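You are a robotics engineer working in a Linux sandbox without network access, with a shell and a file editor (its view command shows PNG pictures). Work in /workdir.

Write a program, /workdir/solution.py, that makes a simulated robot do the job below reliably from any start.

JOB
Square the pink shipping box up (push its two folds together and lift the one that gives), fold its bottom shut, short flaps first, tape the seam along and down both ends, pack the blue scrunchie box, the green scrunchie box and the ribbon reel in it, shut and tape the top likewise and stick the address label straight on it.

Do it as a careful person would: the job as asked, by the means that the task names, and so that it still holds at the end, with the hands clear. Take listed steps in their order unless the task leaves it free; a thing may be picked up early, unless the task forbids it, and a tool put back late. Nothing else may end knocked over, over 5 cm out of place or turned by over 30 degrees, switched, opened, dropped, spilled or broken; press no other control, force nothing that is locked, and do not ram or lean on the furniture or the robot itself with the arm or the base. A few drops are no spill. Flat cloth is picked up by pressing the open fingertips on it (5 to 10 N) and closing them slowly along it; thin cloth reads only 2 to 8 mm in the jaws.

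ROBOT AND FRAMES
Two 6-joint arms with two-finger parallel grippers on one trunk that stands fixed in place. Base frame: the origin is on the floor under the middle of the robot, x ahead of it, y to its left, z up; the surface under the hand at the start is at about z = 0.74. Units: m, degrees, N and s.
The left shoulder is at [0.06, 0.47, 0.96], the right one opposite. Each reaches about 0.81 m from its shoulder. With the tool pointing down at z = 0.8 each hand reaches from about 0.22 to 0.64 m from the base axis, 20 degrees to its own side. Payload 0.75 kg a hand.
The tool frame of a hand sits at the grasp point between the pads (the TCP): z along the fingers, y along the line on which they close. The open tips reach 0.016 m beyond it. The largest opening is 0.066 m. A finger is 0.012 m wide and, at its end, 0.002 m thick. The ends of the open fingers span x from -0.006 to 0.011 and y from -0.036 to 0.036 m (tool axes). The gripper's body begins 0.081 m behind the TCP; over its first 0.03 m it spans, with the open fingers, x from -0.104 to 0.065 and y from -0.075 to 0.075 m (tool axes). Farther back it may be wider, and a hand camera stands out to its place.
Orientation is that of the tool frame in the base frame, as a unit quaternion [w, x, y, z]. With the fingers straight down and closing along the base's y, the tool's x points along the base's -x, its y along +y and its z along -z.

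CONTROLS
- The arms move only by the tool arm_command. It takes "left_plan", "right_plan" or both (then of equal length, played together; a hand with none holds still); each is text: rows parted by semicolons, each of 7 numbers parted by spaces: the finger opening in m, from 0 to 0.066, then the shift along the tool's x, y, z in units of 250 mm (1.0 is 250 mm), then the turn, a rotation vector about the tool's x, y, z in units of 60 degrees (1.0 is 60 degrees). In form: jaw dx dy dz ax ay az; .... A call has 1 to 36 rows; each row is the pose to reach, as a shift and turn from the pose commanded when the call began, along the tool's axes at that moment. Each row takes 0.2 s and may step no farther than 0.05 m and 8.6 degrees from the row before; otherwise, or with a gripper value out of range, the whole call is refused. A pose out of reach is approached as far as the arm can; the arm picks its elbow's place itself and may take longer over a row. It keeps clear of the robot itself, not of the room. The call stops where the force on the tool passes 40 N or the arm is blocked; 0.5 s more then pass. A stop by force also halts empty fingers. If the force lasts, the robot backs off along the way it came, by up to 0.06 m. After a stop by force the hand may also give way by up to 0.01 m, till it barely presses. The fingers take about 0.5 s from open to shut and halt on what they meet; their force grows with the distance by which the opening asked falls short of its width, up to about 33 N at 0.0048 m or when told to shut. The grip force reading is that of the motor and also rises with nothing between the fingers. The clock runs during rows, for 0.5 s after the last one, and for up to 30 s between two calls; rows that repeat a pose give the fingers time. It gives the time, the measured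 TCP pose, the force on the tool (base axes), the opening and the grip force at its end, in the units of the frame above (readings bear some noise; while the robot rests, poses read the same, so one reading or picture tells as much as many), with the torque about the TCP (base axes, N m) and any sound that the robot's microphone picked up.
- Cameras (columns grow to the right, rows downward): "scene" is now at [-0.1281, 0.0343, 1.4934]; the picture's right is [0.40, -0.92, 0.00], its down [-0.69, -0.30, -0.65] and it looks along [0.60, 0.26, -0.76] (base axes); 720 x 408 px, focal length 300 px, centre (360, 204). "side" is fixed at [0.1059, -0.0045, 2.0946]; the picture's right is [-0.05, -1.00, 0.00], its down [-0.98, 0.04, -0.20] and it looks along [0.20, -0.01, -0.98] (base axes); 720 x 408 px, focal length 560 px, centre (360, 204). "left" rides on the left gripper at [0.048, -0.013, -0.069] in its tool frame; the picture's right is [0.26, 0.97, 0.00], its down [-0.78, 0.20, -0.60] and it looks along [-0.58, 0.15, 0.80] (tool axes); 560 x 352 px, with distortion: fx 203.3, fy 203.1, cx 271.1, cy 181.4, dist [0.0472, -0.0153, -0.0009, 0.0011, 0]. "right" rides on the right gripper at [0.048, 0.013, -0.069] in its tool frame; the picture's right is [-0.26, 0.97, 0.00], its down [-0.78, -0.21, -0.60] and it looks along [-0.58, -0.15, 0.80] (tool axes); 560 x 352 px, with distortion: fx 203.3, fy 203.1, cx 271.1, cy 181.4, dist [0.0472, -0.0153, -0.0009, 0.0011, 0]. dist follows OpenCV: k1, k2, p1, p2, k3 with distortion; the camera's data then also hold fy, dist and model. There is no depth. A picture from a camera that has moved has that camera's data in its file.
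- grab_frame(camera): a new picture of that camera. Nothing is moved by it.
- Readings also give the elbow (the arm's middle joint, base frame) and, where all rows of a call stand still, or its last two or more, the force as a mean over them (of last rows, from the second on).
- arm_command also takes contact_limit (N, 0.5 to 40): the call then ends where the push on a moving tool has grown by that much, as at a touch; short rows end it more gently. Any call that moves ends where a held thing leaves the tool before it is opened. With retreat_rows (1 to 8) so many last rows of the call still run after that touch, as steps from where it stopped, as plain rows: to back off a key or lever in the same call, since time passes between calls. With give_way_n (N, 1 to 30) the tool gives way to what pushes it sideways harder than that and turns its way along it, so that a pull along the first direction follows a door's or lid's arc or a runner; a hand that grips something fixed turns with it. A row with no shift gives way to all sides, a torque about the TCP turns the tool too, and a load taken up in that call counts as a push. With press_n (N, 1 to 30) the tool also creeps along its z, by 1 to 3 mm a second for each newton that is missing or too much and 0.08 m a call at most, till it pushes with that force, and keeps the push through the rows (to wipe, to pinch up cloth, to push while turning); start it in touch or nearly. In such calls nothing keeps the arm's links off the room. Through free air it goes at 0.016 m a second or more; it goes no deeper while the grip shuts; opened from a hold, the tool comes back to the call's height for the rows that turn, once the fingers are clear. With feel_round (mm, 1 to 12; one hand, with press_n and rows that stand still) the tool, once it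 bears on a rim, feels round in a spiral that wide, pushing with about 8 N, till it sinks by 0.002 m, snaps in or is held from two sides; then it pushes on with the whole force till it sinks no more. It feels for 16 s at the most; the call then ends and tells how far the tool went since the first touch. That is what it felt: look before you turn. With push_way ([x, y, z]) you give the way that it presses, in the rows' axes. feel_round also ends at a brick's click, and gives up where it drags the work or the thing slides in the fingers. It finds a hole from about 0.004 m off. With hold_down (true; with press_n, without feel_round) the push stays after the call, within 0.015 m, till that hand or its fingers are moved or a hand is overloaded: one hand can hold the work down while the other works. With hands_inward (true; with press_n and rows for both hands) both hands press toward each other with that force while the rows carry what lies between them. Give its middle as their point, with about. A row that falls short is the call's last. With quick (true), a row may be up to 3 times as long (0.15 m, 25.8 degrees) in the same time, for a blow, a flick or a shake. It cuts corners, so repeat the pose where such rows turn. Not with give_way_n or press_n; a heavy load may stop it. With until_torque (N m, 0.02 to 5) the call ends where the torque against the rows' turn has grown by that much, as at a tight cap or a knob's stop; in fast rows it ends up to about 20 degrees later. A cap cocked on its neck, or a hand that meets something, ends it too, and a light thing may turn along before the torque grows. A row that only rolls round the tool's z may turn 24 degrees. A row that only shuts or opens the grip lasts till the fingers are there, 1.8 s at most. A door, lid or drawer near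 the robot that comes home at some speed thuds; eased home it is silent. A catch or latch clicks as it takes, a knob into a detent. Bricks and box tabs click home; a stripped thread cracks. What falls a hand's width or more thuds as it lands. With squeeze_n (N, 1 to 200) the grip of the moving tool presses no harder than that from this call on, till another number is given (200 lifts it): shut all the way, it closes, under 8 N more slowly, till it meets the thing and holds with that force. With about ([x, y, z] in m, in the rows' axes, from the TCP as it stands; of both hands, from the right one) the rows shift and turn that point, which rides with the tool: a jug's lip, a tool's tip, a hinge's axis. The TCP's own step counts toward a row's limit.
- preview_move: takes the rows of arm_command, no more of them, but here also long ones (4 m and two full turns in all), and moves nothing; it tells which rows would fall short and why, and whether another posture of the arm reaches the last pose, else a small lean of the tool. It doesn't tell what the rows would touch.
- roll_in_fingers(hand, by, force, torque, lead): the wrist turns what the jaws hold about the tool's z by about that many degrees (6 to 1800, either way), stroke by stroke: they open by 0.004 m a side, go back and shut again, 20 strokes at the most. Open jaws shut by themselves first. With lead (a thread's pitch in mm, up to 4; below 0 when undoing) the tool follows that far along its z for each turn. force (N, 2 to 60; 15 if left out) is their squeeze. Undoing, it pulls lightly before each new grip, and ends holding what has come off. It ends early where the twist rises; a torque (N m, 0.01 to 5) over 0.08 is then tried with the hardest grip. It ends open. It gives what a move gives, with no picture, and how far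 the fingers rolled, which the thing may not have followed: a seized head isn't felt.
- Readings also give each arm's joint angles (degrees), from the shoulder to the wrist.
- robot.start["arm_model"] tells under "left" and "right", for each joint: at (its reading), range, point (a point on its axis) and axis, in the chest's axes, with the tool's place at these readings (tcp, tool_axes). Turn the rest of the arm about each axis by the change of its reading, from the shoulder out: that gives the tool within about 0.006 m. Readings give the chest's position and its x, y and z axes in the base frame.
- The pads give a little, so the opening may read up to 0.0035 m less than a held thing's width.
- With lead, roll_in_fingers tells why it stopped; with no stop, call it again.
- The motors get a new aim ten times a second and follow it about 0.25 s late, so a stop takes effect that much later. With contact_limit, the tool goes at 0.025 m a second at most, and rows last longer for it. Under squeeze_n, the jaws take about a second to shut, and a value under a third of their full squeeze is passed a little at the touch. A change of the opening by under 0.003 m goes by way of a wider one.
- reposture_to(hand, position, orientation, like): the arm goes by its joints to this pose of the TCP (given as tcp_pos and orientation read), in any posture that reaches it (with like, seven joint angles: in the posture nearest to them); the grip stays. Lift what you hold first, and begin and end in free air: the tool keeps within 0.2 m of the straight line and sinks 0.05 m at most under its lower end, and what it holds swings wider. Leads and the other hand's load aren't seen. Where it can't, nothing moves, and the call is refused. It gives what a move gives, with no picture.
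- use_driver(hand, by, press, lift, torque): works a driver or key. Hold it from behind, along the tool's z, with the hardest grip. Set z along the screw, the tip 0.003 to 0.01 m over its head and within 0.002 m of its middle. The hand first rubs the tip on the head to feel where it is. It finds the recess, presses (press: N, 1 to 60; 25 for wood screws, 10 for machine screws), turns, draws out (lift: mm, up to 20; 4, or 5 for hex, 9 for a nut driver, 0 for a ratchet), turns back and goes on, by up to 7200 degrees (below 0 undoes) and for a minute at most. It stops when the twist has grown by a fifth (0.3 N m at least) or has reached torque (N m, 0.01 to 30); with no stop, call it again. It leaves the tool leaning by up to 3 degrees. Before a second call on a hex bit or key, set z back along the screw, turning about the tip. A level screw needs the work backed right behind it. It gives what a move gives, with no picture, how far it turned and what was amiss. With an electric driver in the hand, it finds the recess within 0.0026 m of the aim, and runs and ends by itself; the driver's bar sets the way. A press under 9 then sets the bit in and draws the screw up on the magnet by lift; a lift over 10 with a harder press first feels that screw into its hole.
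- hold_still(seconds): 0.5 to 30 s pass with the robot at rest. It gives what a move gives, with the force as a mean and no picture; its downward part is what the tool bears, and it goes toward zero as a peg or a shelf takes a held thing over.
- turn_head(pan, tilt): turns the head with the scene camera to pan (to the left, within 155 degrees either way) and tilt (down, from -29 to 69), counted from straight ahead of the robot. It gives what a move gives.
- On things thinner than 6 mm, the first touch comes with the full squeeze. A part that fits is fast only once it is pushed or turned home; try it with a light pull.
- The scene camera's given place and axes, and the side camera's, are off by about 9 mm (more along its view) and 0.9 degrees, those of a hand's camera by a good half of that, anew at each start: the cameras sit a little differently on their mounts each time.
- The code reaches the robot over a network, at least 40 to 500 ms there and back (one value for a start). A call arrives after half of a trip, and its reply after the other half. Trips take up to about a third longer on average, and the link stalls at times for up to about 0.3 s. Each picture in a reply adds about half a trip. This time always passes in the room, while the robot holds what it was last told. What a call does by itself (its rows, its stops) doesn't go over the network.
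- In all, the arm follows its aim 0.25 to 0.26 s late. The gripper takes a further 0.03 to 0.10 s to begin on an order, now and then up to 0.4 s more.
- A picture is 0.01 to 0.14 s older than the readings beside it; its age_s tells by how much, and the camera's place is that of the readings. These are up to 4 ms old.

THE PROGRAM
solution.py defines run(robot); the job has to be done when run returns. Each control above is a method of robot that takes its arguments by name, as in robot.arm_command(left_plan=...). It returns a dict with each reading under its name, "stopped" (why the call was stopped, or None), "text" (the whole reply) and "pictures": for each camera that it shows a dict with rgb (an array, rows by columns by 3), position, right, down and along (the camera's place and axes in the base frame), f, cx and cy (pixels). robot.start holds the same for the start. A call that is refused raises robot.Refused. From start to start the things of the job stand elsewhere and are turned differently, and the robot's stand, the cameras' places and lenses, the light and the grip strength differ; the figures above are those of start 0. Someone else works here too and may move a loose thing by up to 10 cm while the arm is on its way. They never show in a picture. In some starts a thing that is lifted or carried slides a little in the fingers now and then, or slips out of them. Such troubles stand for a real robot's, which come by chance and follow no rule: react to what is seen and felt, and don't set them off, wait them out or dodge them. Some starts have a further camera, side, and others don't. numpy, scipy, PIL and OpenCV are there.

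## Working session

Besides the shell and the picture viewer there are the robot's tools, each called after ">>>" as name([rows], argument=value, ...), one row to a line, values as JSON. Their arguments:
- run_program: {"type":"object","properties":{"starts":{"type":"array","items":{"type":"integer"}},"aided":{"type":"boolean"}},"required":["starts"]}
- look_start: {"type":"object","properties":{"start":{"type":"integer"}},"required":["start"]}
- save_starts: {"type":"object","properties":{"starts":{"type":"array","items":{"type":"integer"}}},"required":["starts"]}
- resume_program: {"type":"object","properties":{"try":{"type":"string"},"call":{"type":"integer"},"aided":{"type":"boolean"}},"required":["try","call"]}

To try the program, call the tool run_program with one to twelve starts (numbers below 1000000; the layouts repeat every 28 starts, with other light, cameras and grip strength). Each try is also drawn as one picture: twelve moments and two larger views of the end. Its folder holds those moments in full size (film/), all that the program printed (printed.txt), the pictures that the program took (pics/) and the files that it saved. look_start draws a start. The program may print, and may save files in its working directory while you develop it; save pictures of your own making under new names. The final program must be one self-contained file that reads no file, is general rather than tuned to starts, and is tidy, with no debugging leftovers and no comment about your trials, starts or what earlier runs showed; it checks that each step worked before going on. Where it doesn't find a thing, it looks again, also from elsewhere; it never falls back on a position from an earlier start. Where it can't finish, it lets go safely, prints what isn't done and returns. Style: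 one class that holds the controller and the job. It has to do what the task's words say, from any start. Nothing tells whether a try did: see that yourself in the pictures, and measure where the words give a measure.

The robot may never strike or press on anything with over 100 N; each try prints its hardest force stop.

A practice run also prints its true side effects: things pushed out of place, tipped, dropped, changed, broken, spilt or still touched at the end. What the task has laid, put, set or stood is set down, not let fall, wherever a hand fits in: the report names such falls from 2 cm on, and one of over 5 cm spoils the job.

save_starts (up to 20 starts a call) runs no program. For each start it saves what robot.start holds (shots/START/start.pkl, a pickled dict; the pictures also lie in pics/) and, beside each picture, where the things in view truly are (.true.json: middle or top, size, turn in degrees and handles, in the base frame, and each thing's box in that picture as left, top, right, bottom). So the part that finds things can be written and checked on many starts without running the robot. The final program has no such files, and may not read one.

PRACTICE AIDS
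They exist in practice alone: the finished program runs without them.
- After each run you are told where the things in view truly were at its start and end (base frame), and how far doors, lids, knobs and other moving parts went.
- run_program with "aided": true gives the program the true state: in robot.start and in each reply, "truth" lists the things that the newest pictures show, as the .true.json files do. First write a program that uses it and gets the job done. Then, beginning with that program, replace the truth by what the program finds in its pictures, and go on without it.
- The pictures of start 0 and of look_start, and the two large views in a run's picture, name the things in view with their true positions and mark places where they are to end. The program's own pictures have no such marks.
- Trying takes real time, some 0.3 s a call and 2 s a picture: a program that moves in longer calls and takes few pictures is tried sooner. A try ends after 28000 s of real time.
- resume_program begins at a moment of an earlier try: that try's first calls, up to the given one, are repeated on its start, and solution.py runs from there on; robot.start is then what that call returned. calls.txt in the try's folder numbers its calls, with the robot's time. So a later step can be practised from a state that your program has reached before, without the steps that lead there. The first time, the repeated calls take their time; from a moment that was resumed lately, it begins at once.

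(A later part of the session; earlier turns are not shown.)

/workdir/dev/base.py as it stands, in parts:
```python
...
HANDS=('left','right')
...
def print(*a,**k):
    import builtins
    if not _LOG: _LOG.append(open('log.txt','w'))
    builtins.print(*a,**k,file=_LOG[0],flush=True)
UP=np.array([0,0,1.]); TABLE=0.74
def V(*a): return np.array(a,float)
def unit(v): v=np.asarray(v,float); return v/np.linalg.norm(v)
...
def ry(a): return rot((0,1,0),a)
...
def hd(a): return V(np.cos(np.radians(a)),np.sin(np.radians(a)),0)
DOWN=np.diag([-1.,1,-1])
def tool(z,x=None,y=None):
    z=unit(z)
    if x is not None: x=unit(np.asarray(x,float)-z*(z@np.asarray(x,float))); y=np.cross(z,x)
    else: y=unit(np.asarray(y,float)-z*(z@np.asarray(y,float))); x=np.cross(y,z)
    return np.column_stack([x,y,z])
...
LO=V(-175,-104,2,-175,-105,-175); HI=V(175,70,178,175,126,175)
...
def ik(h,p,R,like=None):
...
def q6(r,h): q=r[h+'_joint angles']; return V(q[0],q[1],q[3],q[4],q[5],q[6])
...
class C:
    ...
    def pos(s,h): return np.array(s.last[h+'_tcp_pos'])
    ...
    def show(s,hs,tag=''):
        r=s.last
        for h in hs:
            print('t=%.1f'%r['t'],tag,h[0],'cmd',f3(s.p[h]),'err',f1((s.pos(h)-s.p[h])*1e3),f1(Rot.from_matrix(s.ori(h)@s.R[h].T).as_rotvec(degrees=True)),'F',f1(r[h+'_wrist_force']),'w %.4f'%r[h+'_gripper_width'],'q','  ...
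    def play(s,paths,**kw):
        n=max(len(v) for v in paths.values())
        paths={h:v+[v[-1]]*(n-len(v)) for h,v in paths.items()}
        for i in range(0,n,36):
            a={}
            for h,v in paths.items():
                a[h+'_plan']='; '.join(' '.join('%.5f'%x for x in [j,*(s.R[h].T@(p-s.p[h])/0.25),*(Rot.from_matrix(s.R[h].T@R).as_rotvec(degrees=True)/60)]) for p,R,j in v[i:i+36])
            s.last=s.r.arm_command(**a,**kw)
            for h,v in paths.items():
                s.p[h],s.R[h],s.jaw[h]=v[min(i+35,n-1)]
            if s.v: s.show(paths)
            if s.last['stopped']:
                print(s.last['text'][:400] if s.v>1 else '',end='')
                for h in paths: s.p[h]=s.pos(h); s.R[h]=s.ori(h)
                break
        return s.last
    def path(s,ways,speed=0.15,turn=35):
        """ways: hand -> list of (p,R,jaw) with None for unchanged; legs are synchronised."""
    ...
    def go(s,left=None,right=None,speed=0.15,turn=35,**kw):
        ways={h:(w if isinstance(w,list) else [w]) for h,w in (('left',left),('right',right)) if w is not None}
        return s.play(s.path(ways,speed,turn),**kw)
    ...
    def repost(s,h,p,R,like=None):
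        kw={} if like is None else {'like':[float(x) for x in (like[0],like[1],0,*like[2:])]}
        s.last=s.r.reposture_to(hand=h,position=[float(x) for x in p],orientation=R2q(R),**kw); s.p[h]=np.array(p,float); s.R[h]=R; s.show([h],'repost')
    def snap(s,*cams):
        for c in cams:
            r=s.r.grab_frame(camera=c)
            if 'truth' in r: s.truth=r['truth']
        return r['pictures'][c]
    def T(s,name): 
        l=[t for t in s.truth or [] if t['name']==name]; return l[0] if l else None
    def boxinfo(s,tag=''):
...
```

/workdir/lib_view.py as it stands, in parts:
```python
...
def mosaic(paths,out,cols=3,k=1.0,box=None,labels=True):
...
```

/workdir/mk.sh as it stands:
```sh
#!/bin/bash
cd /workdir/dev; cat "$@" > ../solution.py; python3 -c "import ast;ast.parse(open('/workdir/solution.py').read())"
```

```bash
cd /workdir; cat > last.sh <<'E'
#!/bin/bash
ls -d /workdir/runs/* | sort -V | tail -${1:-1}
E
chmod +x last.sh; d=$(./last.sh); tail -n +10 $d/log.txt | cut -c1-150; ls $d/pics | grep png | tr '\n' ' '; python3 -c "
from lib_view import *
mosaic(sorted(glob.glob('$d/pics/*right.png'))[1:6],'tmp/a.png',3,1.2)"
```

```text
t=23.2  r cmd [0.542 -0.510 0.790] err [2.7 6.4 4.5] [1.2 -0.2 0.1] F [3.5 0.6 3.7] w 0.0660 q -4 38 84 1 57 -95  
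t=27.0  r cmd [0.502 -0.465 0.920] err [-2.4 1.1 -15.2] [1.1 1.9 0.1] F [8.5 -1.0 -3.1] w 0.0660 q 0 22 90 1 70 -0  
t=30.1  l cmd [0.381 0.050 0.868] err [-2.3 1.3 2.5] [0.1 -0.4 -0.1] F [-7.9 6.5 1.4] w 0.0499 q 43 26 100 52 35 -85  
t=30.1  r cmd [0.396 -0.367 0.874] err [-0.4 -0.0 -5.7] [0.8 1.0 -0.3] F [11.3 1.3 -2.4] w 0.0499 q 8 10 119 20 53 -96  
t=31.6  l cmd [0.381 0.050 0.758] err [-0.7 -0.8 6.8] [-0.4 -0.2 -0.6] F [-9.3 11.9 14.1] w 0.0504 q 43 40 100 74 29 -110  
t=31.6  r cmd [0.396 -0.367 0.764] err [3.2 3.2 8.3] [1.2 -0.8 0.0] F [1.9 0.5 4.2] w 0.0499 q 8 23 122 29 35 -108  
t=32.5  l cmd [0.381 0.050 0.748] err [2.3 -2.4 16.8] [-1.3 -0.5 -0.1] F [-11.4 17.7 22.9] w 0.0510 q 42 41 100 76 29 -112  
t=32.5  r cmd [0.396 -0.367 0.754] err [3.1 4.9 8.8] [1.4 -1.0 0.5] F [-1.3 1.0 9.1] w 0.0499 q 9 25 123 30 33 -110  
t=33.8  l cmd [0.381 0.050 0.743] err [3.8 -2.8 22.0] [-1.5 -0.3 0.3] F [-2.0 1.0 1.5] w 0.0515 q 42 41 100 77 29 -112 STOP stopped in row 1 (left han
t=33.8  r cmd [0.396 -0.367 0.749] err [3.3 5.5 10.7] [1.6 -1.2 0.9] F [-0.8 0.0 6.6] w 0.0504 q 9 25 123 31 33 -111 STOP stopped in row 1 (left hand)
t=35.1  l cmd [0.381 0.050 0.738] err [6.3 -6.7 27.3] [-1.9 -0.9 -0.0] F [-1.7 1.1 3.9] w 0.0506 q 42 42 100 82 29 -118 STOP stopped in row 1 (right h
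t=35.1  r cmd [0.396 -0.367 0.744] err [4.8 5.8 16.3] [1.1 -1.1 0.2] F [-1.2 0.6 6.7] w 0.0519 q 8 25 123 34 32 -114 STOP stopped in row 1 (right hand
t=36.6  l cmd [0.381 0.050 0.733] err [9.6 -8.8 32.6] [-2.1 -1.1 0.0] F [-0.1 -0.5 1.0] w 0.0502 q 42 42 100 87 30 -124 STOP stopped in row 2 (right h
t=36.6  r cmd [0.396 -0.367 0.739] err [4.5 5.9 21.8] [1.1 -0.8 -0.3] F [2.0 -0.6 4.1] w 0.0517 q 8 25 124 37 32 -117 STOP stopped in row 2 (right han
t=37.9  l cmd [0.381 0.050 0.728] err [11.1 -8.5 38.7] [-2.3 -1.7 -0.1] F [-3.1 3.4 3.1] w 0.0504 q 42 42 101 95 30 -132 STOP stopped in row 2 (right 
t=37.9  r cmd [0.396 -0.367 0.734] err [7.1 5.0 27.4] [0.5 -1.4 -0.7] F [-2.8 -0.5 4.4] w 0.0526 q 7 25 125 39 30 -120 STOP stopped in row 2 (right ha
t=40.2  l cmd [0.381 0.050 0.736] err [12.8 -8.3 30.6] [-2.2 -1.9 0.6] F [-3.6 4.4 4.9] w 0.0506 q 41 42 103 103 31 -141 STOP stopped in row 2 (right 
t=40.2  r cmd [0.396 -0.367 0.742] err [6.6 5.2 20.2] [1.3 -1.1 0.1] F [-1.0 2.8 0.7] w 0.0539 q 7 24 126 43 30 -124 STOP stopped in row 2 (right hand
t=41.7  l cmd [0.395 0.022 0.767] err [1.8 0.4 6.1] [0.0 -0.9 -0.3] F [-7.3 8.0 4.7] w 0.0506 q 43 43 99 100 29 -137  
t=41.7  r cmd [0.402 -0.350 0.762] err [-2.0 -1.5 0.1] [-0.1 0.5 0.5] F [-5.8 -0.8 1.9] w 0.0495 q 9 24 125 43 29 -122  
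     BOX [0.386, -0.091, 0.742] yaw -88.0 tilt 0 red tape gun [0.411, -0.46, 0.769] yaw -4.0 tilt 0 Lb=0 Rb=-0 Bt=0 Ft=0 Lt=0 Rt=-0 Bw=178 Lw=2 Rw=2
t=43.9  r cmd [0.401 -0.338 0.762] err [0.3 -11.0 -0.1] [-0.9 -0.4 0.7] F [-6.7 -12.9 3.0] w 0.0495 q 9 24 125 42 28 -122  
     BOX [0.387, -0.09, 0.742] yaw -88.0 tilt 0 red tape gun [0.411, -0.46, 0.769] yaw -4.0 tilt 0 Lb=0 Rb=-0 Bt=0 Ft=0 Lt=0 Rt=-0 Bw=178 Lw=2 Rw=2
t=45.5  r cmd [0.401 -0.336 0.784] err [-2.7 -12.5 -11.4] [-1.3 0.7 0.7] F [2.2 -10.7 -7.4] w 0.0495 q 10 22 125 38 31 -117  
    4 BOX [0.387, -0.09, 0.745] yaw -88.0 tilt 2 red tape gun [0.411, -0.46, 0.769] yaw -4.0 tilt 0 Lb=0 Rb=-0 Bt=0 Ft=0 Lt=0 Rt=-0 Bw=178 Lw=2 Rw=2
t=46.9  r cmd [0.401 -0.335 0.794] err [-2.9 -14.0 -11.7] [-1.5 0.7 0.8] F [-1.5 -13.4 -6.4] w 0.0495 q 10 21 125 36 32 -114  
    8 BOX [0.387, -0.09, 0.748] yaw -89.0 tilt 4 red tape gun [0.411, -0.46, 0.769] yaw -4.0 tilt 0 Lb=0 Rb=-0 Bt=0 Ft=0 Lt=0 Rt=-0 Bw=178 Lw=2 Rw=2
t=48.5  r cmd [0.401 -0.329 0.813] err [-0.9 -17.8 -11.8] [-1.9 0.6 1.0] F [-1.9 -19.3 -5.8] w 0.0495 q 10 18 124 32 34 -110  
    16 BOX [0.388, -0.089, 0.753] yaw -88.0 tilt 6 red tape gun [0.411, -0.46, 0.769] yaw -4.0 tilt 0 Lb=0 Rb=-0 Bt=0 Ft=0 Lt=0 Rt=-0 Bw=178 Lw=2 Rw=2
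t=50.6  r cmd [0.401 -0.319 0.843] err [2.4 -22.9 -11.4] [-2.3 0.1 1.1] F [-1.9 -22.6 -3.6] w 0.0495 q 11 14 123 28 39 -104  
    30 BOX [0.39, -0.087, 0.763] yaw -88.0 tilt 12 red tape gun [0.411, -0.46, 0.769] yaw -4.0 tilt 0 Lb=0 Rb=-0 Bt=0 Ft=0 Lt=0 Rt=-0 Bw=178 Lw=2 Rw=2
t=52.9  r cmd [0.400 -0.288 0.880] err [13.1 -42.9 -8.7] [-2.7 -0.8 -1.6] F [1.5 -35.9 1.0] w 0.0491 q 13 9 119 23 44 -94  
    50 BOX [0.395, -0.081, 0.774] yaw -87.0 tilt 18 Fb=0 Lb=0 Rb=-0 Bt=0 Ft=0 Lt=0 Rt=-0 Bw=178 Lw=2 Rw=2
t=54.8  r cmd [0.398 -0.247 0.904] err [21.3 -80.9 -24.2] [-2.8 -1.0 -3.0] F [3.9 1.1 1.8] w 0.0495 q 14 9 118 22 45 -91 STOP stopped in row 4 (right 
    70 BOX [0.398, -0.08, 0.777] yaw -86.0 tilt 20 Fb=0 Lb=0 Rb=-0 Bt=0 Ft=0 Lt=0 Rt=-0 Bw=178 Lw=2 Rw=2
t=57.8  r cmd [0.397 -0.200 0.912] err [34.5 -120.7 -21.0] [-2.4 -1.1 -4.4] F [4.2 1.0 1.8] w 0.0495 q 16 9 115 16 45 -80 STOP stopped in row 10 (righ
    90 BOX [0.405, -0.073, 0.78] yaw -84.0 tilt 22 Fb=0 Lb=0 Rb=-0 Bt=0 Ft=0 Lt=0 Rt=-0 Bw=178 Lw=2 Rw=2
t=60.9  r cmd [0.434 -0.390 0.881] err [-1.2 1.7 -4.3] [0.1 0.6 -0.1] F [7.1 2.1 -1.8] w 0.0495 q 5 9 118 19 45 -94  
    rel BOX [0.406, -0.083, 0.742] yaw -85.0 tilt 0 red tape gun [0.411, -0.46, 0.769] yaw -4.0 tilt 0 Fb=0 Lb=0 Rb=0 Ft=-0 Lt=0 Rt=0 Bw=178 Lw=2 Rw=2
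    rel3 BOX [0.406, -0.083, 0.742] yaw -85.0 tilt 0 red tape gun [0.411, -0.46, 0.769] yaw -4.0 tilt 0 Fb=0 Lb=0 Rb=0 Ft=-0 Lt=0 Rt=0 Bw=178 Lw=2 Rw=
real 78.01384663581848
000_left.png 000_right.png 000_scene.png 000_side.png 002_right.png 005_right.png 008_right.png 013_right.png 018_right.png 030_scene.png 031_left.png 032_right.png 035_left.png 036_right.png 037_side.png 040_side.png 042_side.png 044_side.png 046_side.png 047_scene.png 049_side.png 051_side.png 052_scene.png 054_side.png 056_side.png 057_scene.png 059_side.png 060_scene.png 062_side.png 
```

View /workdir/tmp/a.png

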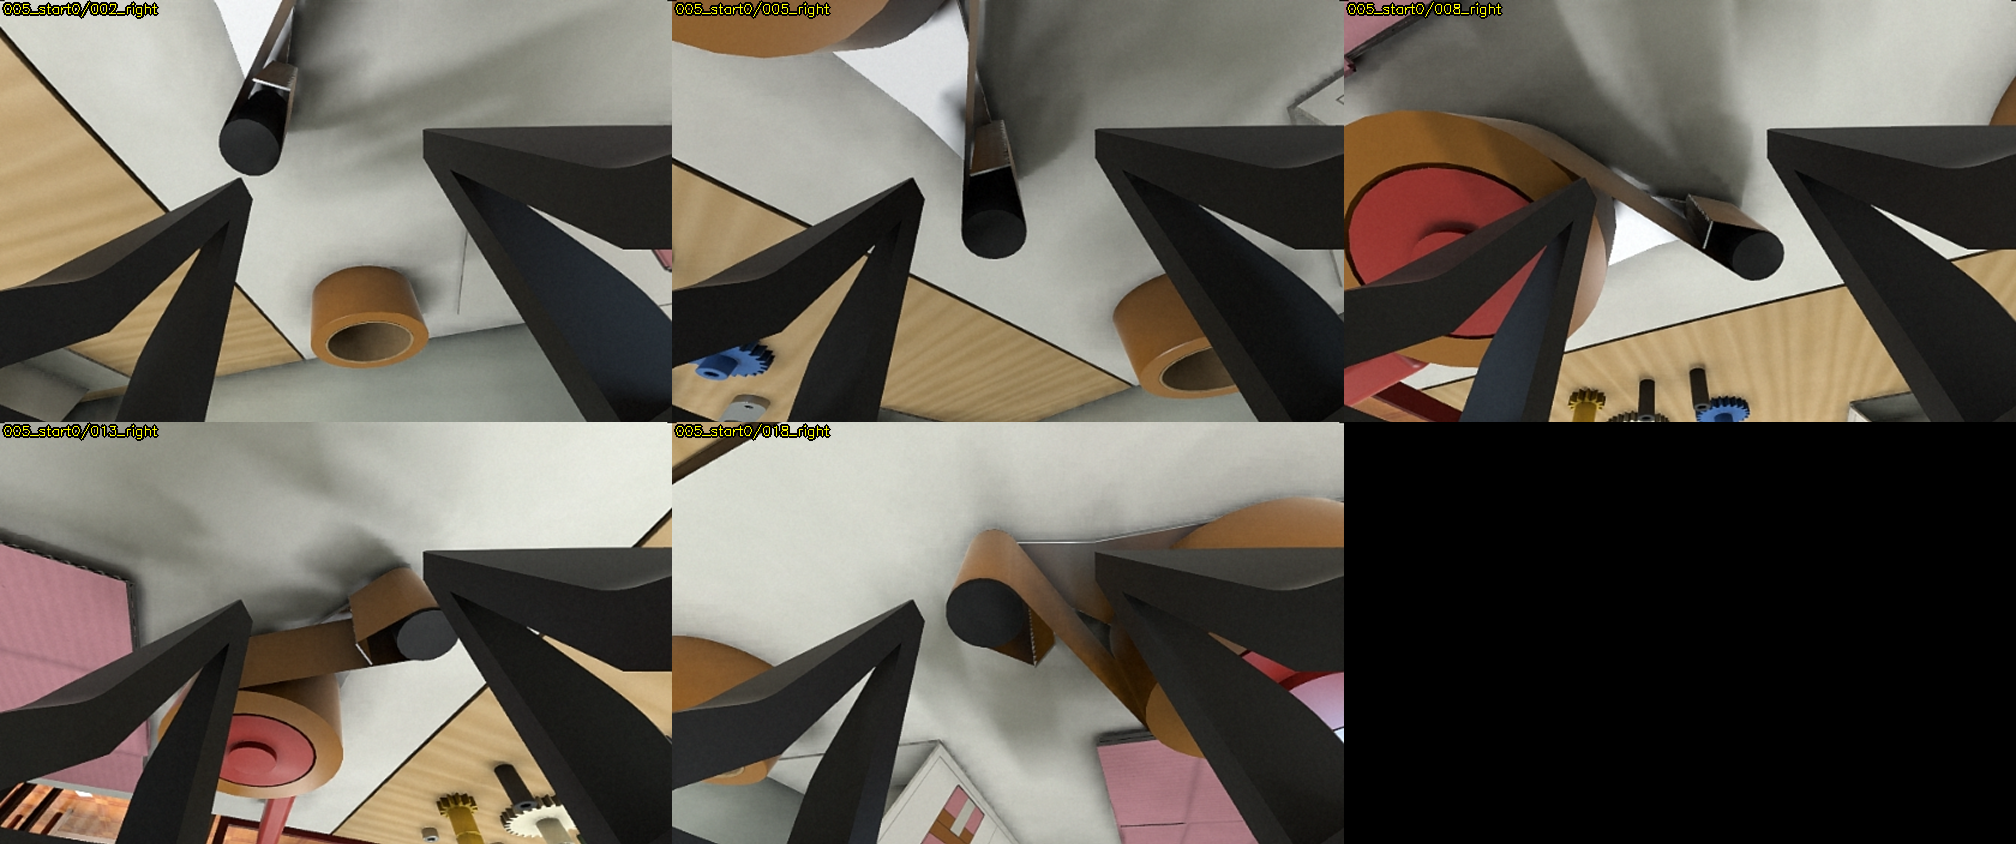

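```bash
cd /workdir; python3 -c "
from lib_view import *
P='runs/005_start0/pics/'
a=cv2.resize(cv2.imread(P+'035_left.png')[0:220,130:430],None,fx=3,fy=3,interpolation=cv2.INTER_CUBIC)
b=cv2.resize(cv2.imread(P+'036_right.png')[0:220,130:430],None,fx=3,fy=3,interpolation=cv2.INTER_CUBIC)
cv2.imwrite('tmp/a.png',np.hstack([a,b]))
mosaic([P+'047_scene.png',P+'057_scene.png'],'tmp/b.png',2,2.5,(350,120,680,380))
"
```

```text
(no output)
```

View /workdir/tmp/a.png

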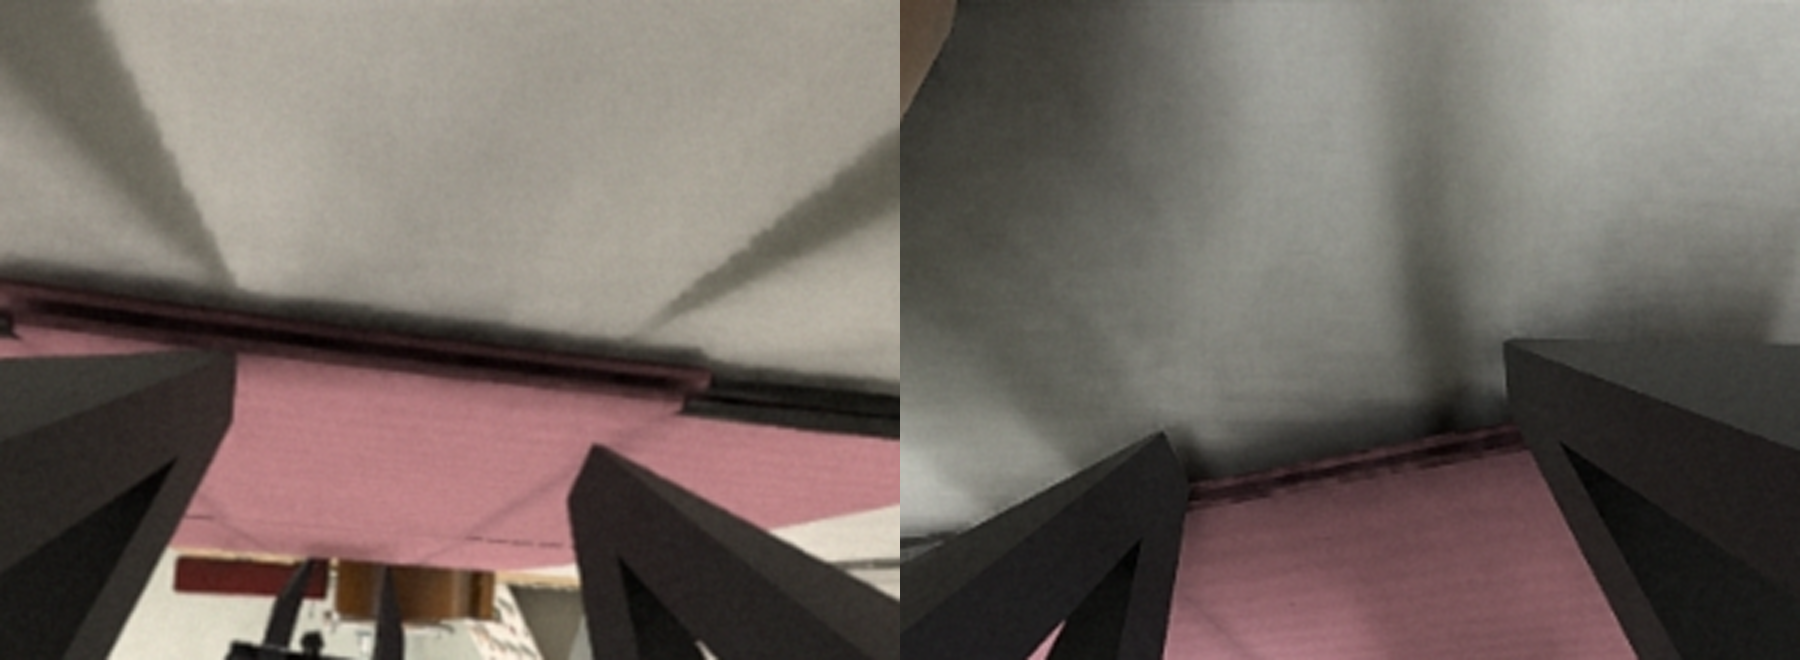

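View /workdir/tmp/b.png

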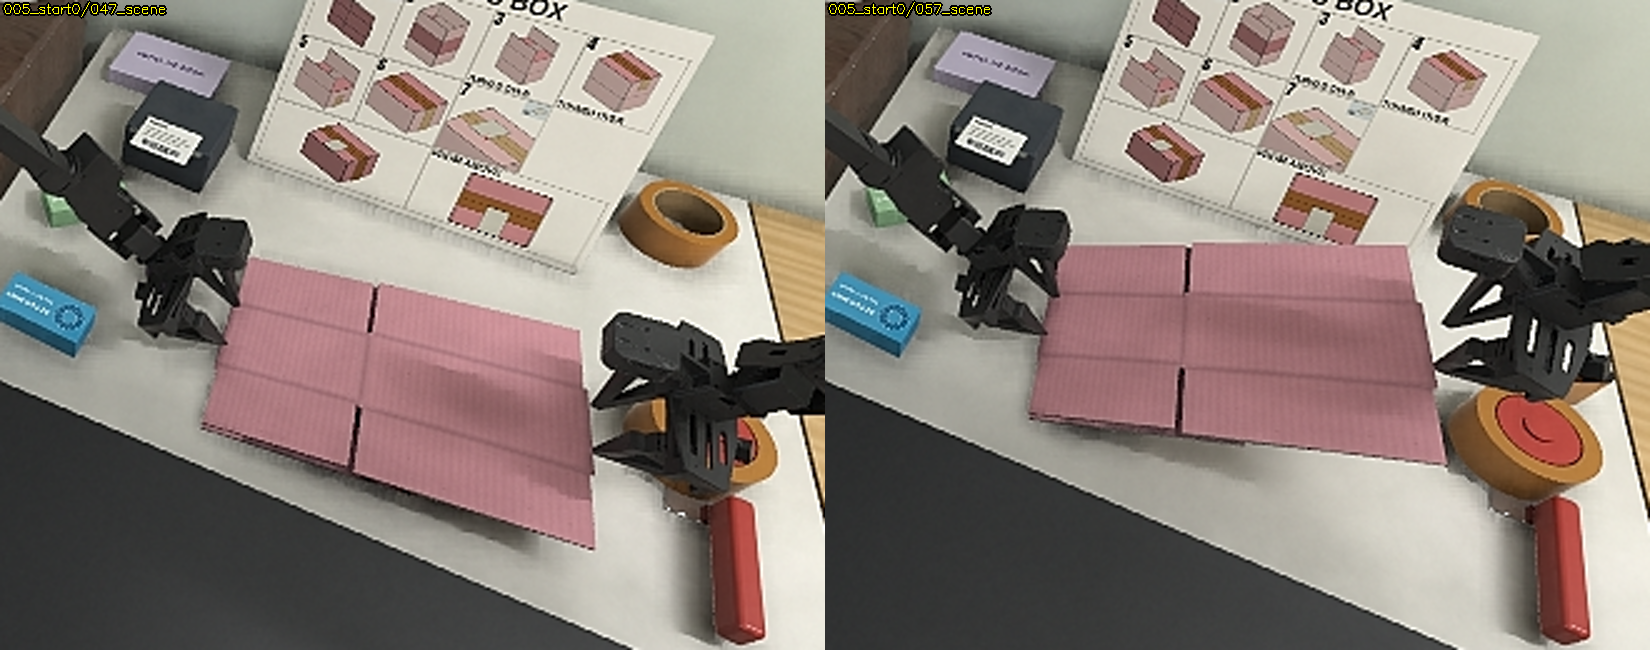

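```bash
cd /workdir/dev; python3 - <<'E'
s=open('base.py').read()
old=s[s.index("            for h,v in paths.items():\n                s.p[h],s.R[h],s.jaw[h]=v[min"):s.index("        return s.last\n    def path")]
new='''            before={h:(s.p[h],s.R[h],s.jaw[h]) for h in paths}
            for h,v in paths.items():
                s.p[h],s.R[h],s.jaw[h]=v[min(i+35,n-1)]
            if s.v: s.show(paths)
            extra=[l for l in s.last['text'].split('\\n') if not l.startswith(('t:','left_','right_','chest','head','left joints','right joints','truth'))]
            if extra: print('   >>',' | '.join(extra)[:500])
            if s.last['stopped']:
                import re
                m=re.search(r'row (\\d+)',s.last['stopped']); k=int(m.group(1)) if m else 1
                for h,v in paths.items():
                    seq=[before[h]]+v[i:i+36]; best=None
                    for a,b in zip(seq[:k],seq[1:k+1]):
                        d=b[0]-a[0]; t=np.clip((s.pos(h)-a[0])@d/max(d@d,1e-12),0,1); pp=a[0]+t*d
                        if best is None or np.linalg.norm(pp-s.pos(h))<=best[0]: best=(np.linalg.norm(pp-s.pos(h)),pp,a[1]@Rot.from_rotvec(t*Rot.from_matrix(a[1].T@b[1]).as_rotvec()).as_matrix(),b[2])
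                    _,s.p[h],s.R[h],s.jaw[h]=best
                break
'''
s=s.replace(old,new).replace("('STOP '+str(r['stopped'])[:90])","'STOP'")
open('base.py','w').write(s)
E
cat > e1.py <<'E'
def run(robot):
    c=C(robot)
    b=c.T('pink shipping box')
    square(c,b)
    print('real',time.time()-c.t0)
def square(c,b):
    e=hd(b['yaw']); n=np.cross(UP,e); m=V(*b['centre'][:2],TABLE)
    A=m-0.105*e; B=m+0.105*e; Cc=m+0.255*e
    lean=lambda d,a: tool(d*np.sin(np.radians(a))-UP*np.cos(np.radians(a)),x=-d)
    RL=lean(e,5); RR=lean(-e,5)
    tip=V(-0.006,0,0.016)
    pl=A-0.02*e-RL@tip; pr=Cc+0.012*e-RR@tip
    c.go(left=(pl+0.12*UP,RL,0.05),right=(pr+0.12*UP,RR,0.05),speed=0.2,turn=42)
    c.go(left=(pl+0.015*UP,),right=(pr+0.015*UP,))
    for h in HANDS:
        c.play({h:[(c.p[h],c.R[h],0.05)]*10},press_n=3)
        c.play({h:[(c.p[h],c.R[h],0.05)]*2})
    c.snap('left','right')
    c.go(left=(c.p['left']+0.02*e,),right=(c.p['right']-0.012*e,),speed=0.03)
    c.snap('left','right','side');c.boxinfo()
    for k in range(5):
        c.go(left=(c.p['left']+0.004*e,),right=(c.p['right']-0.004*e,),speed=0.02); c.snap('side');c.boxinfo()
        if c.last['stopped']: break
    c.snap('left','right')
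E
../mk.sh base.py e1.py
```

```text
(no output)
```

>>> run_program(starts=[0], aided=true)

```text
start 0: the program ran to its end; ended at 19 s after 20 calls; force stops 1, the hardest at 40 N; side effects: order box is still touched; order box back is still touched; order box left is still touched; picture: runs/006_start0/film.png
truly, at the start (base frame, m): pink shipping box middle [0.386, -0.09, 0.742], turned -88.0 degrees; scrunchie box middle [0.313, 0.212, 0.757], turned 85.0 degrees; pink shipping box inside top [0.344, -0.091, 0.818], turned -88.0 degrees; scrunchie box middle [0.499, 0.237, 0.757], turned 128.0 degrees; ribbon reel middle [0.44, 0.104, 0.753], turned -57.0 degrees; address label middle [0.59, 0.163, 0.816], turned -96.0 degrees; pink shipping box left bottom flap middle [0.302, -0.063, 0.748], turned to 0.0 degrees (shut 90.0, open 0.0); pink shipping box left wall middle [0.385, -0.06, 0.748], turned to 2.0 degrees (shut 90.0, open 0.0); pink shipping box front bottom flap middle [0.299, -0.093, 0.742], turned to 0.0 degrees (shut 90.0, open 0.0); pink shipping box left top flap middle [0.467, -0.057, 0.748], turned to 0.0 degrees (shut 90.0, open 0.0); pink shipping box front top flap middle [0.472, -0.087, 0.742], turned to 0.0 degrees (shut 90.0, open 0.0); pink shipping box back wall middle [0.391, -0.239, 0.751], turned to 178.0 degrees (shut 90.0, open 0.0); pink shipping box back bottom flap middle [0.305, -0.243, 0.751], turned to 0.0 degrees (shut 90.0, open 0.0); pink shipping box back top flap middle [0.477, -0.236, 0.751], turned to 0.0 degrees (shut 90.0, open 0.0); label feeder middle [0.643, 0.157, 0.777], turned -96.0 degrees
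truly, at the end (base frame, m): pink shipping box middle [0.391, -0.085, 0.742], turned -89.0 degrees; scrunchie box middle [0.313, 0.212, 0.757], turned 85.0 degrees; pink shipping box inside top [0.349, -0.086, 0.818], turned -89.0 degrees; scrunchie box middle [0.499, 0.237, 0.757], turned 128.0 degrees; ribbon reel middle [0.44, 0.104, 0.753], turned -57.0 degrees; address label middle [0.59, 0.163, 0.816], turned -96.0 degrees; pink shipping box left wall middle [0.391, -0.055, 0.748], turned to 2.0 degrees (shut 90.0, open 0.0); pink shipping box right wall middle [0.393, -0.266, 0.744], turned to 2.0 degrees (shut 90.0, open 0.0); red tape gun middle [0.424, -0.445, 0.769], turned 8.0 degrees; pink shipping box back wall middle [0.393, -0.235, 0.751], turned to 178.0 degrees (shut 90.0, open 0.0); pink shipping box left top flap middle [0.473, -0.054, 0.748], turned to 0.0 degrees (shut 90.0, open 0.0); pink shipping box left bottom flap middle [0.308, -0.056, 0.748], turned to 0.0 degrees (shut 90.0, open 0.0); pink shipping box right top flap middle [0.476, -0.264, 0.744], turned to -0.0 degrees (shut 90.0, open 0.0); pink shipping box right bottom flap middle [0.311, -0.266, 0.744], turned to -0.0 degrees (shut 90.0, open 0.0); pink shipping box front top flap middle [0.477, -0.084, 0.742], turned to 0.0 degrees (shut 90.0, open 0.0); pink shipping box back top flap middle [0.479, -0.234, 0.751], turned to 0.0 degrees (shut 90.0, open 0.0)
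truly, parts that move: pink shipping box left bottom flap turns from 90 (shut) to 0 (open) degrees: 0 at the start, 0 to 0 on the way, 0 at the end; pink shipping box left wall turns from 90 (shut) to 0 (open) degrees: 2 at the start, 2 to 2 on the way, 2 at the end; pink shipping box front bottom flap turns from 90 (shut) to 0 (open) degrees: 0 at the start, 0 to 0 on the way, 0 at the end; pink shipping box left top flap turns from 90 (shut) to 0 (open) degrees: 0 at the start, 0 to 0 on the way, 0 at the end; pink shipping box front top flap turns from 90 (shut) to 0 (open) degrees: 0 at the start, 0 to 0 on the way, 0 at the end; pink shipping box back wall turns from 90 (shut) to 0 (open) degrees: 178 at the start, 178 to 178 on the way, 178 at the end; pink shipping box back bottom flap turns from 90 (shut) to 0 (open) degrees: 0 at the start, 0 to 0 on the way, 0 at the end; pink shipping box back top flap turns from 90 (shut) to 0 (open) degrees: 0 at the start, 0 to 0 on the way, 0 at the end
```

```bash
cd /workdir; d=$(./last.sh); tail -n +3 $d/log.txt | cut -c1-400; python3 -c "
from lib_view import *
L=sorted(glob.glob('$d/pics/*left.png'))[1:];R=sorted(glob.glob('$d/pics/*right.png'))[1:]
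mosaic(L+R,'tmp/a.png',3,2,(130,40,430,220))"
```

```text
t=4.4  l cmd [0.381 0.042 0.770] err [3.0 -2.7 8.0] [-0.2 -0.4 -0.0] F [1.9 -2.3 3.4] w 0.0499 q 52 47 72 3 57 -38  
t=4.4  r cmd [0.396 -0.364 0.770] err [3.3 4.8 7.3] [0.8 -0.6 -0.1] F [3.0 -0.2 4.3] w 0.0499 q 15 22 121 10 36 -85  
t=7.1  l cmd [0.381 0.042 0.770] err [2.3 -2.4 -9.0] [-0.0 -0.4 -0.1] F [-3.8 6.2 10.0] w 0.0502 q 52 49 72 3 55 -38  
t=8.2  l cmd [0.381 0.042 0.770] err [2.4 -2.4 -9.0] [-0.0 -0.4 -0.3] F [-3.3 6.2 10.1] w 0.0504 q 52 49 72 3 55 -38  
t=10.9  r cmd [0.396 -0.364 0.770] err [2.1 6.3 -5.9] [0.8 -0.6 0.1] F [-1.0 -0.6 4.6] w 0.0499 q 15 24 121 10 33 -85  
t=12.0  r cmd [0.396 -0.364 0.770] err [2.1 6.4 -6.0] [0.8 -0.6 0.1] F [-0.4 0.9 5.2] w 0.0499 q 15 24 121 10 33 -85  
t=14.1  l cmd [0.382 0.022 0.770] err [9.0 4.2 -8.8] [0.3 -0.6 -0.3] F [-9.9 21.3 16.8] w 0.0502 q 52 52 66 3 59 -37  
t=14.1  r cmd [0.395 -0.352 0.770] err [-1.9 3.9 -8.9] [0.8 0.0 -0.1] F [-7.9 -2.9 3.6] w 0.0499 q 17 25 121 10 33 -84  
     BOX [0.387, -0.086, 0.742] yaw -88.0 tilt 0 red tape gun [0.424, -0.445, 0.769] yaw 8.0 tilt 0 Bb=0 Lb=0 Rb=-0 Bt=0 Ft=-0 Lt=0 Bw=178 Lw=2 Rw=2
t=15.9  l cmd [0.382 0.018 0.770] err [9.6 6.3 -9.1] [0.5 -0.4 -0.3] F [-13.0 25.5 15.7] w 0.0506 q 52 52 64 3 59 -37  
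t=15.9  r cmd [0.395 -0.348 0.770] err [-1.0 1.6 -8.6] [0.7 -0.1 0.1] F [-8.9 -6.4 3.4] w 0.0502 q 17 25 121 10 33 -83  
     BOX [0.391, -0.085, 0.742] yaw -89.0 tilt 0 red tape gun [0.424, -0.445, 0.769] yaw 8.0 tilt 0 Bb=0 Lb=0 Rb=-0 Bt=0 Ft=0 Lt=0 Bw=178 Lw=2 Rw=2
t=17.1  l cmd [0.382 0.014 0.770] err [9.6 9.5 -9.2] [1.3 -0.1 -0.4] F [-15.2 31.2 17.4] w 0.0506 q 53 53 63 2 61 -37  
t=17.1  r cmd [0.395 -0.344 0.770] err [-0.7 -2.8 -8.6] [0.4 -0.1 0.3] F [-8.0 -11.0 3.6] w 0.0499 q 17 25 120 9 34 -83  
     BOX [0.391, -0.085, 0.742] yaw -89.0 tilt 0 red tape gun [0.424, -0.445, 0.769] yaw 8.0 tilt 0 Bb=0 Lb=0 Rb=-0 Bt=0 Ft=0 Lt=0 Bw=178 Lw=2 Rw=2
t=18.5  l cmd [0.382 0.010 0.770] err [9.6 13.4 -9.4] [1.6 0.1 -0.4] F [8.7 -9.8 4.8] w 0.0504 q 53 54 62 2 62 -37 STOP 
t=18.5  r cmd [0.395 -0.340 0.770] err [-0.4 -6.7 -8.6] [0.4 0.0 0.8] F [2.4 0.2 1.4] w 0.0502 q 17 25 120 9 34 -83 STOP 
   >> stops so far: 1, the hardest at 40 N | stopped in row 1 (left hand): the force on the tool passed its limit at 40 N (the readings are from after the stop); the commanded pose is now the measured one
     BOX [0.391, -0.085, 0.742] yaw -89.0 tilt 0 red tape gun [0.424, -0.445, 0.769] yaw 8.0 tilt 0 Bb=0 Lb=0 Rb=-0 Bt=0 Ft=0 Lt=0 Bw=178 Lw=2 Rw=2
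real 24.29542088508606
```

View /workdir/tmp/a.png

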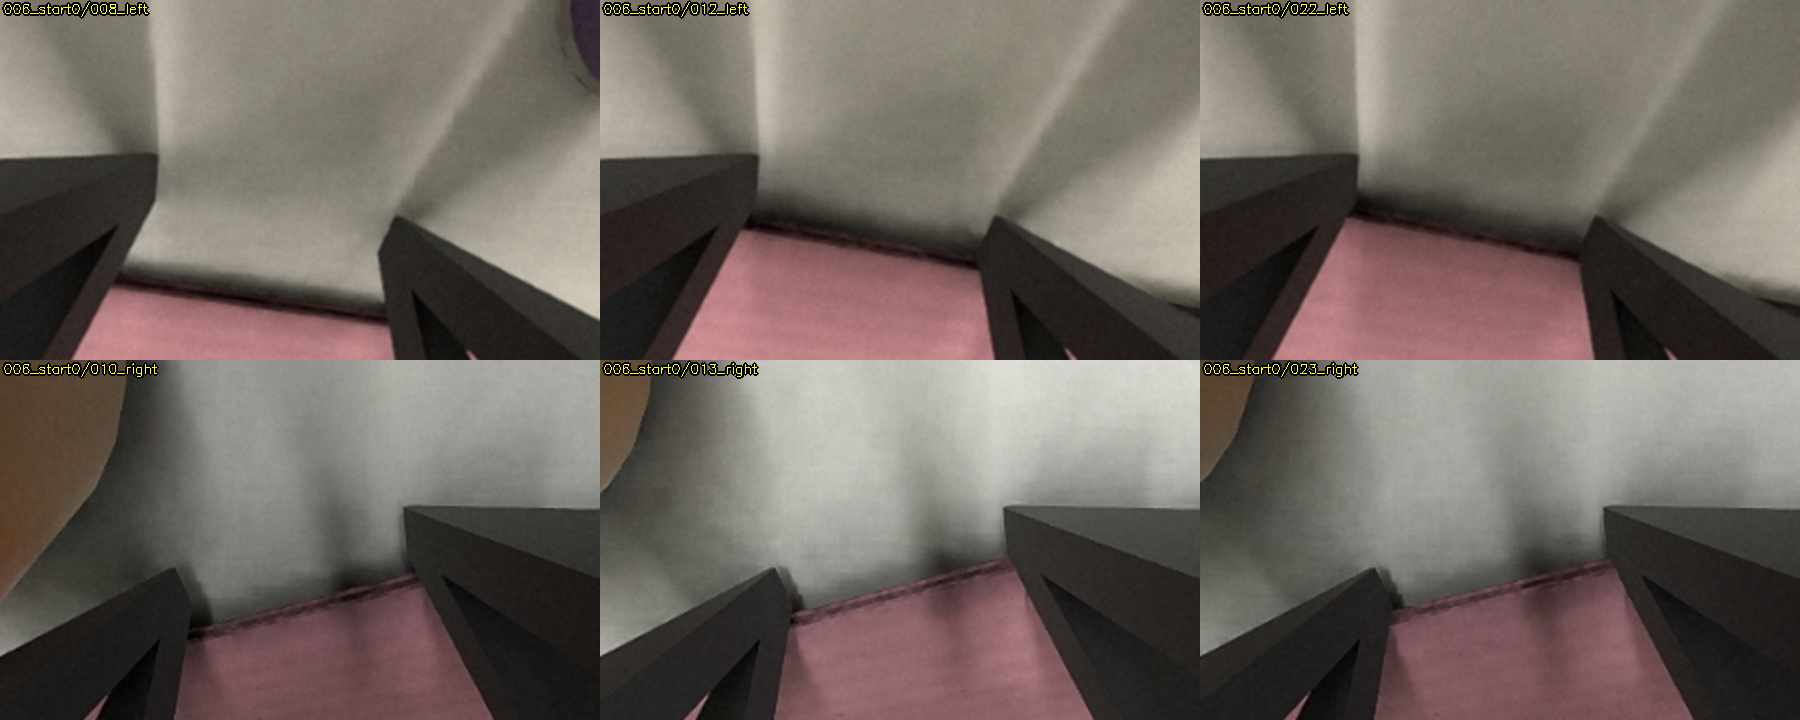

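```bash
cd /workdir/dev; cat > e2.py <<'E'
import pickle
CAMP={'left':V(0.048,-0.013,-0.069),'right':V(0.048,0.013,-0.069)}
def run(robot):
    c=C(robot); rng=np.random.default_rng(1)
    b=c.T('pink shipping box'); e=hd(b['yaw']); m=V(*b['centre'][:2],TABLE)+0.075*e
    rec=[]
    park={'left':V(0.30,0.42,1.08),'right':V(0.30,-0.47,1.08)}
    for h in HANDS: c.repost(h,park[h],DOWN)
    for h in HANDS:
        cand=[]
        while len(cand)<18:
            d=unit(V(*rng.uniform(-0.9,0.9,2),-1)); dist=rng.uniform(0.27,0.4)
            R=tool(d,x=hd(rng.uniform(0,360)))@ry(12)
            p=m-dist*d-R@CAMP[h]
            q=ik(h,p,R)
            if q is None or p[2]<0.88 or p[0]>0.5 or p[0]<0.22 or (q<LO+10).any() or (q>HI-10).any() or abs(q[3])>100 or q[4]<15 or q[2]<25: continue
            cand.append((p,R,q))
        q=q6(c.last,h)
        while cand:
            k=int(np.argmin([np.abs(x[2]-q).max() for x in cand])); p,R,qn=cand.pop(k)
            try: c.repost(h,p,R,qn)
            except robot.Refused as ex: print('refused',ex); continue
            pic=c.snap(h); rec.append(dict(h=h,qprev=q,qcmd=qn,q=q6(c.last,h),r={k:v for k,v in c.last.items() if k!='pictures'},pic=pic)); q=qn
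        c.repost(h,park[h],DOWN)
    pickle.dump((rec,robot.start['truth']),open('cal.pkl','wb'))
    print('real',time.time()-c.t0)
E
../mk.sh base.py e2.py
```

```text
(no output)
```

>>> run_program(starts=[3,10], aided=true)

```text
start 3: the program ran to its end; ended at 91 s after 76 calls; force stops 0; side effects: none; picture: runs/007_start3/film.png
truly, at the start (base frame, m): pink shipping box middle [0.402, 0.024, 0.742], turned -85.0 degrees; scrunchie box middle [0.341, 0.204, 0.757], turned -80.0 degrees; pink shipping box inside top [0.36, 0.02, 0.818], turned -85.0 degrees; scrunchie box middle [0.426, 0.267, 0.757], turned -85.0 degrees; ribbon reel middle [0.524, 0.184, 0.753], turned -153.0 degrees; address label middle [0.596, 0.204, 0.816], turned -77.0 degrees; pink shipping box left bottom flap middle [0.317, 0.047, 0.748], turned to 0.0 degrees (shut 90.0, open 0.0); pink shipping box front bottom flap middle [0.316, 0.017, 0.742], turned to 0.0 degrees (shut 90.0, open 0.0); pink shipping box back bottom flap middle [0.328, -0.133, 0.751], turned to 0.0 degrees (shut 90.0, open 0.0); pink shipping box left wall middle [0.399, 0.054, 0.748], turned to 2.0 degrees (shut 90.0, open 0.0); pink shipping box back wall middle [0.414, -0.126, 0.751], turned to 178.0 degrees (shut 90.0, open 0.0); pink shipping box left top flap middle [0.481, 0.06, 0.748], turned to 0.0 degrees (shut 90.0, open 0.0); pink shipping box front top flap middle [0.488, 0.031, 0.742], turned to 0.0 degrees (shut 90.0, open 0.0); pink shipping box back top flap middle [0.5, -0.119, 0.751], turned to 0.0 degrees (shut 90.0, open 0.0); label feeder middle [0.647, 0.216, 0.777], turned -77.0 degrees; yellow rag middle [0.543, 0.608, 0.863], its own corners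 [[0.454, 0.68, 0.863], [0.472, 0.523, 0.863], [0.628, 0.538, 0.866], [0.611, 0.694, 0.863]], 100% lying open
truly, at the end (base frame, m): scrunchie box middle [0.341, 0.204, 0.757], turned -80.0 degrees; pink shipping box inside top [0.36, 0.02, 0.818], turned -85.0 degrees; scrunchie box middle [0.426, 0.267, 0.757], turned -85.0 degrees; ribbon reel middle [0.524, 0.184, 0.753], turned -153.0 degrees; address label middle [0.596, 0.204, 0.816], turned -77.0 degrees; red tape gun middle [0.446, -0.415, 0.769], turned 11.0 degrees; yellow rag middle [0.543, 0.608, 0.863], its own corners [[0.454, 0.68, 0.863], [0.472, 0.523, 0.863], [0.628, 0.538, 0.866], [0.611, 0.694, 0.863]], 100% lying open; small gear middle [0.367, -0.672, 0.762], turned -90.0 degrees; thrust collar middle [0.287, -0.692, 0.745], turned -90.0 degrees; bridge pillar middle [0.442, -0.672, 0.756], turned -90.0 degrees; bridge pillar middle [0.502, -0.672, 0.756], turned -90.0 degrees; thrust collar middle [0.287, -0.747, 0.745], turned -90.0 degrees; pink shipping box right bottom flap middle [0.334, -0.163, 0.744], turned to -0.0 degrees (shut 90.0, open 0.0)
truly, parts that move: pink shipping box left bottom flap turns from 90 (shut) to 0 (open) degrees: 0 at the start, 0 to 0 on the way, 0 at the end; pink shipping box front bottom flap turns from 90 (shut) to 0 (open) degrees: 0 at the start, 0 to 0 on the way, 0 at the end; pink shipping box back bottom flap turns from 90 (shut) to 0 (open) degrees: 0 at the start, 0 to 0 on the way, 0 at the end; pink shipping box left wall turns from 90 (shut) to 0 (open) degrees: 2 at the start, 2 to 2 on the way, 2 at the end; pink shipping box back wall turns from 90 (shut) to 0 (open) degrees: 178 at the start, 178 to 178 on the way, 178 at the end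; pink shipping box left top flap turns from 90 (shut) to 0 (open) degrees: 0 at the start, 0 to 0 on the way, 0 at the end; pink shipping box front top flap turns from 90 (shut) to 0 (open) degrees: 0 at the start, 0 to 0 on the way, 0 at the end; pink shipping box back top flap turns from 90 (shut) to 0 (open) degrees: 0 at the start, 0 to 0 on the way, 0 at the end

start 10: the program ran to its end; ended at 96 s after 76 calls; force stops 0; side effects: none; picture: runs/007_start10/film.png
truly, at the start (base frame, m): pink shipping box middle [0.417, -0.143, 0.742], turned -90.0 degrees; scrunchie box middle [0.484, 0.048, 0.757], turned -89.0 degrees; pink shipping box inside top [0.375, -0.143, 0.818], turned -90.0 degrees; scrunchie box middle [0.336, 0.151, 0.757], turned -102.0 degrees; ribbon reel middle [0.47, 0.216, 0.753], turned 30.0 degrees; address label middle [0.58, 0.132, 0.816], turned -90.0 degrees; pink shipping box left bottom flap middle [0.335, -0.113, 0.748], turned to 0.0 degrees (shut 90.0, open 0.0); pink shipping box front bottom flap middle [0.331, -0.143, 0.742], turned to 0.0 degrees (shut 90.0, open 0.0); pink shipping box left wall middle [0.417, -0.113, 0.748], turned to 2.0 degrees (shut 90.0, open 0.0); pink shipping box back bottom flap middle [0.331, -0.293, 0.751], turned to 0.0 degrees (shut 90.0, open 0.0); pink shipping box back wall middle [0.417, -0.293, 0.751], turned to 178.0 degrees (shut 90.0, open 0.0); pink shipping box left top flap middle [0.499, -0.113, 0.748], turned to 0.0 degrees (shut 90.0, open 0.0); pink shipping box front top flap middle [0.503, -0.143, 0.742], turned to 0.0 degrees (shut 90.0, open 0.0); pink shipping box back top flap middle [0.503, -0.293, 0.751], turned to 0.0 degrees (shut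 90.0, open 0.0); label feeder middle [0.633, 0.132, 0.777], turned -90.0 degrees; yellow rag middle [0.543, 0.558, 0.863], its own corners [[0.454, 0.63, 0.863], [0.472, 0.473, 0.863], [0.628, 0.488, 0.866], [0.611, 0.644, 0.863]], 100% lying open
truly, at the end (base frame, m): pink shipping box middle [0.417, -0.143, 0.742], turned -90.0 degrees; scrunchie box middle [0.484, 0.048, 0.757], turned -89.0 degrees; pink shipping box inside top [0.375, -0.143, 0.818], turned -90.0 degrees; scrunchie box middle [0.336, 0.151, 0.757], turned -102.0 degrees; ribbon reel middle [0.47, 0.216, 0.753], turned 30.0 degrees; address label middle [0.58, 0.132, 0.816], turned -90.0 degrees; red tape gun middle [0.441, -0.519, 0.769], turned 10.0 degrees; yellow rag middle [0.543, 0.558, 0.863], its own corners [[0.454, 0.63, 0.863], [0.472, 0.473, 0.863], [0.628, 0.488, 0.866], [0.611, 0.644, 0.863]], 100% lying open; pink shipping box right bottom flap middle [0.335, -0.323, 0.744], turned to -0.0 degrees (shut 90.0, open 0.0); pink shipping box back bottom flap middle [0.331, -0.293, 0.751], turned to 0.0 degrees (shut 90.0, open 0.0); pink shipping box back wall middle [0.417, -0.293, 0.751], turned to 178.0 degrees (shut 90.0, open 0.0); small gear middle [0.367, -0.722, 0.762], turned -90.0 degrees; pink shipping box back top flap middle [0.503, -0.293, 0.751], turned to 0.0 degrees (shut 90.0, open 0.0); thrust collar middle [0.287, -0.742, 0.745], turned -90.0 degrees; bridge pillar middle [0.442, -0.722, 0.756], turned -90.0 degrees; bridge pillar middle [0.502, -0.722, 0.756], turned -90.0 degrees
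truly, parts that move: pink shipping box left bottom flap turns from 90 (shut) to 0 (open) degrees: 0 at the start, 0 to 0 on the way, 0 at the end; pink shipping box front bottom flap turns from 90 (shut) to 0 (open) degrees: 0 at the start, 0 to 0 on the way, 0 at the end; pink shipping box left wall turns from 90 (shut) to 0 (open) degrees: 2 at the start, 2 to 2 on the way, 2 at the end; pink shipping box back bottom flap turns from 90 (shut) to 0 (open) degrees: 0 at the start, 0 to 0 on the way, 0 at the end; pink shipping box back wall turns from 90 (shut) to 0 (open) degrees: 178 at the start, 178 to 178 on the way, 178 at the end; pink shipping box left top flap turns from 90 (shut) to 0 (open) degrees: 0 at the start, 0 to 0 on the way, 0 at the end; pink shipping box front top flap turns from 90 (shut) to 0 (open) degrees: 0 at the start, 0 to 0 on the way, 0 at the end; pink shipping box back top flap turns from 90 (shut) to 0 (open) degrees: 0 at the start, 0 to 0 on the way, 0 at the end
```

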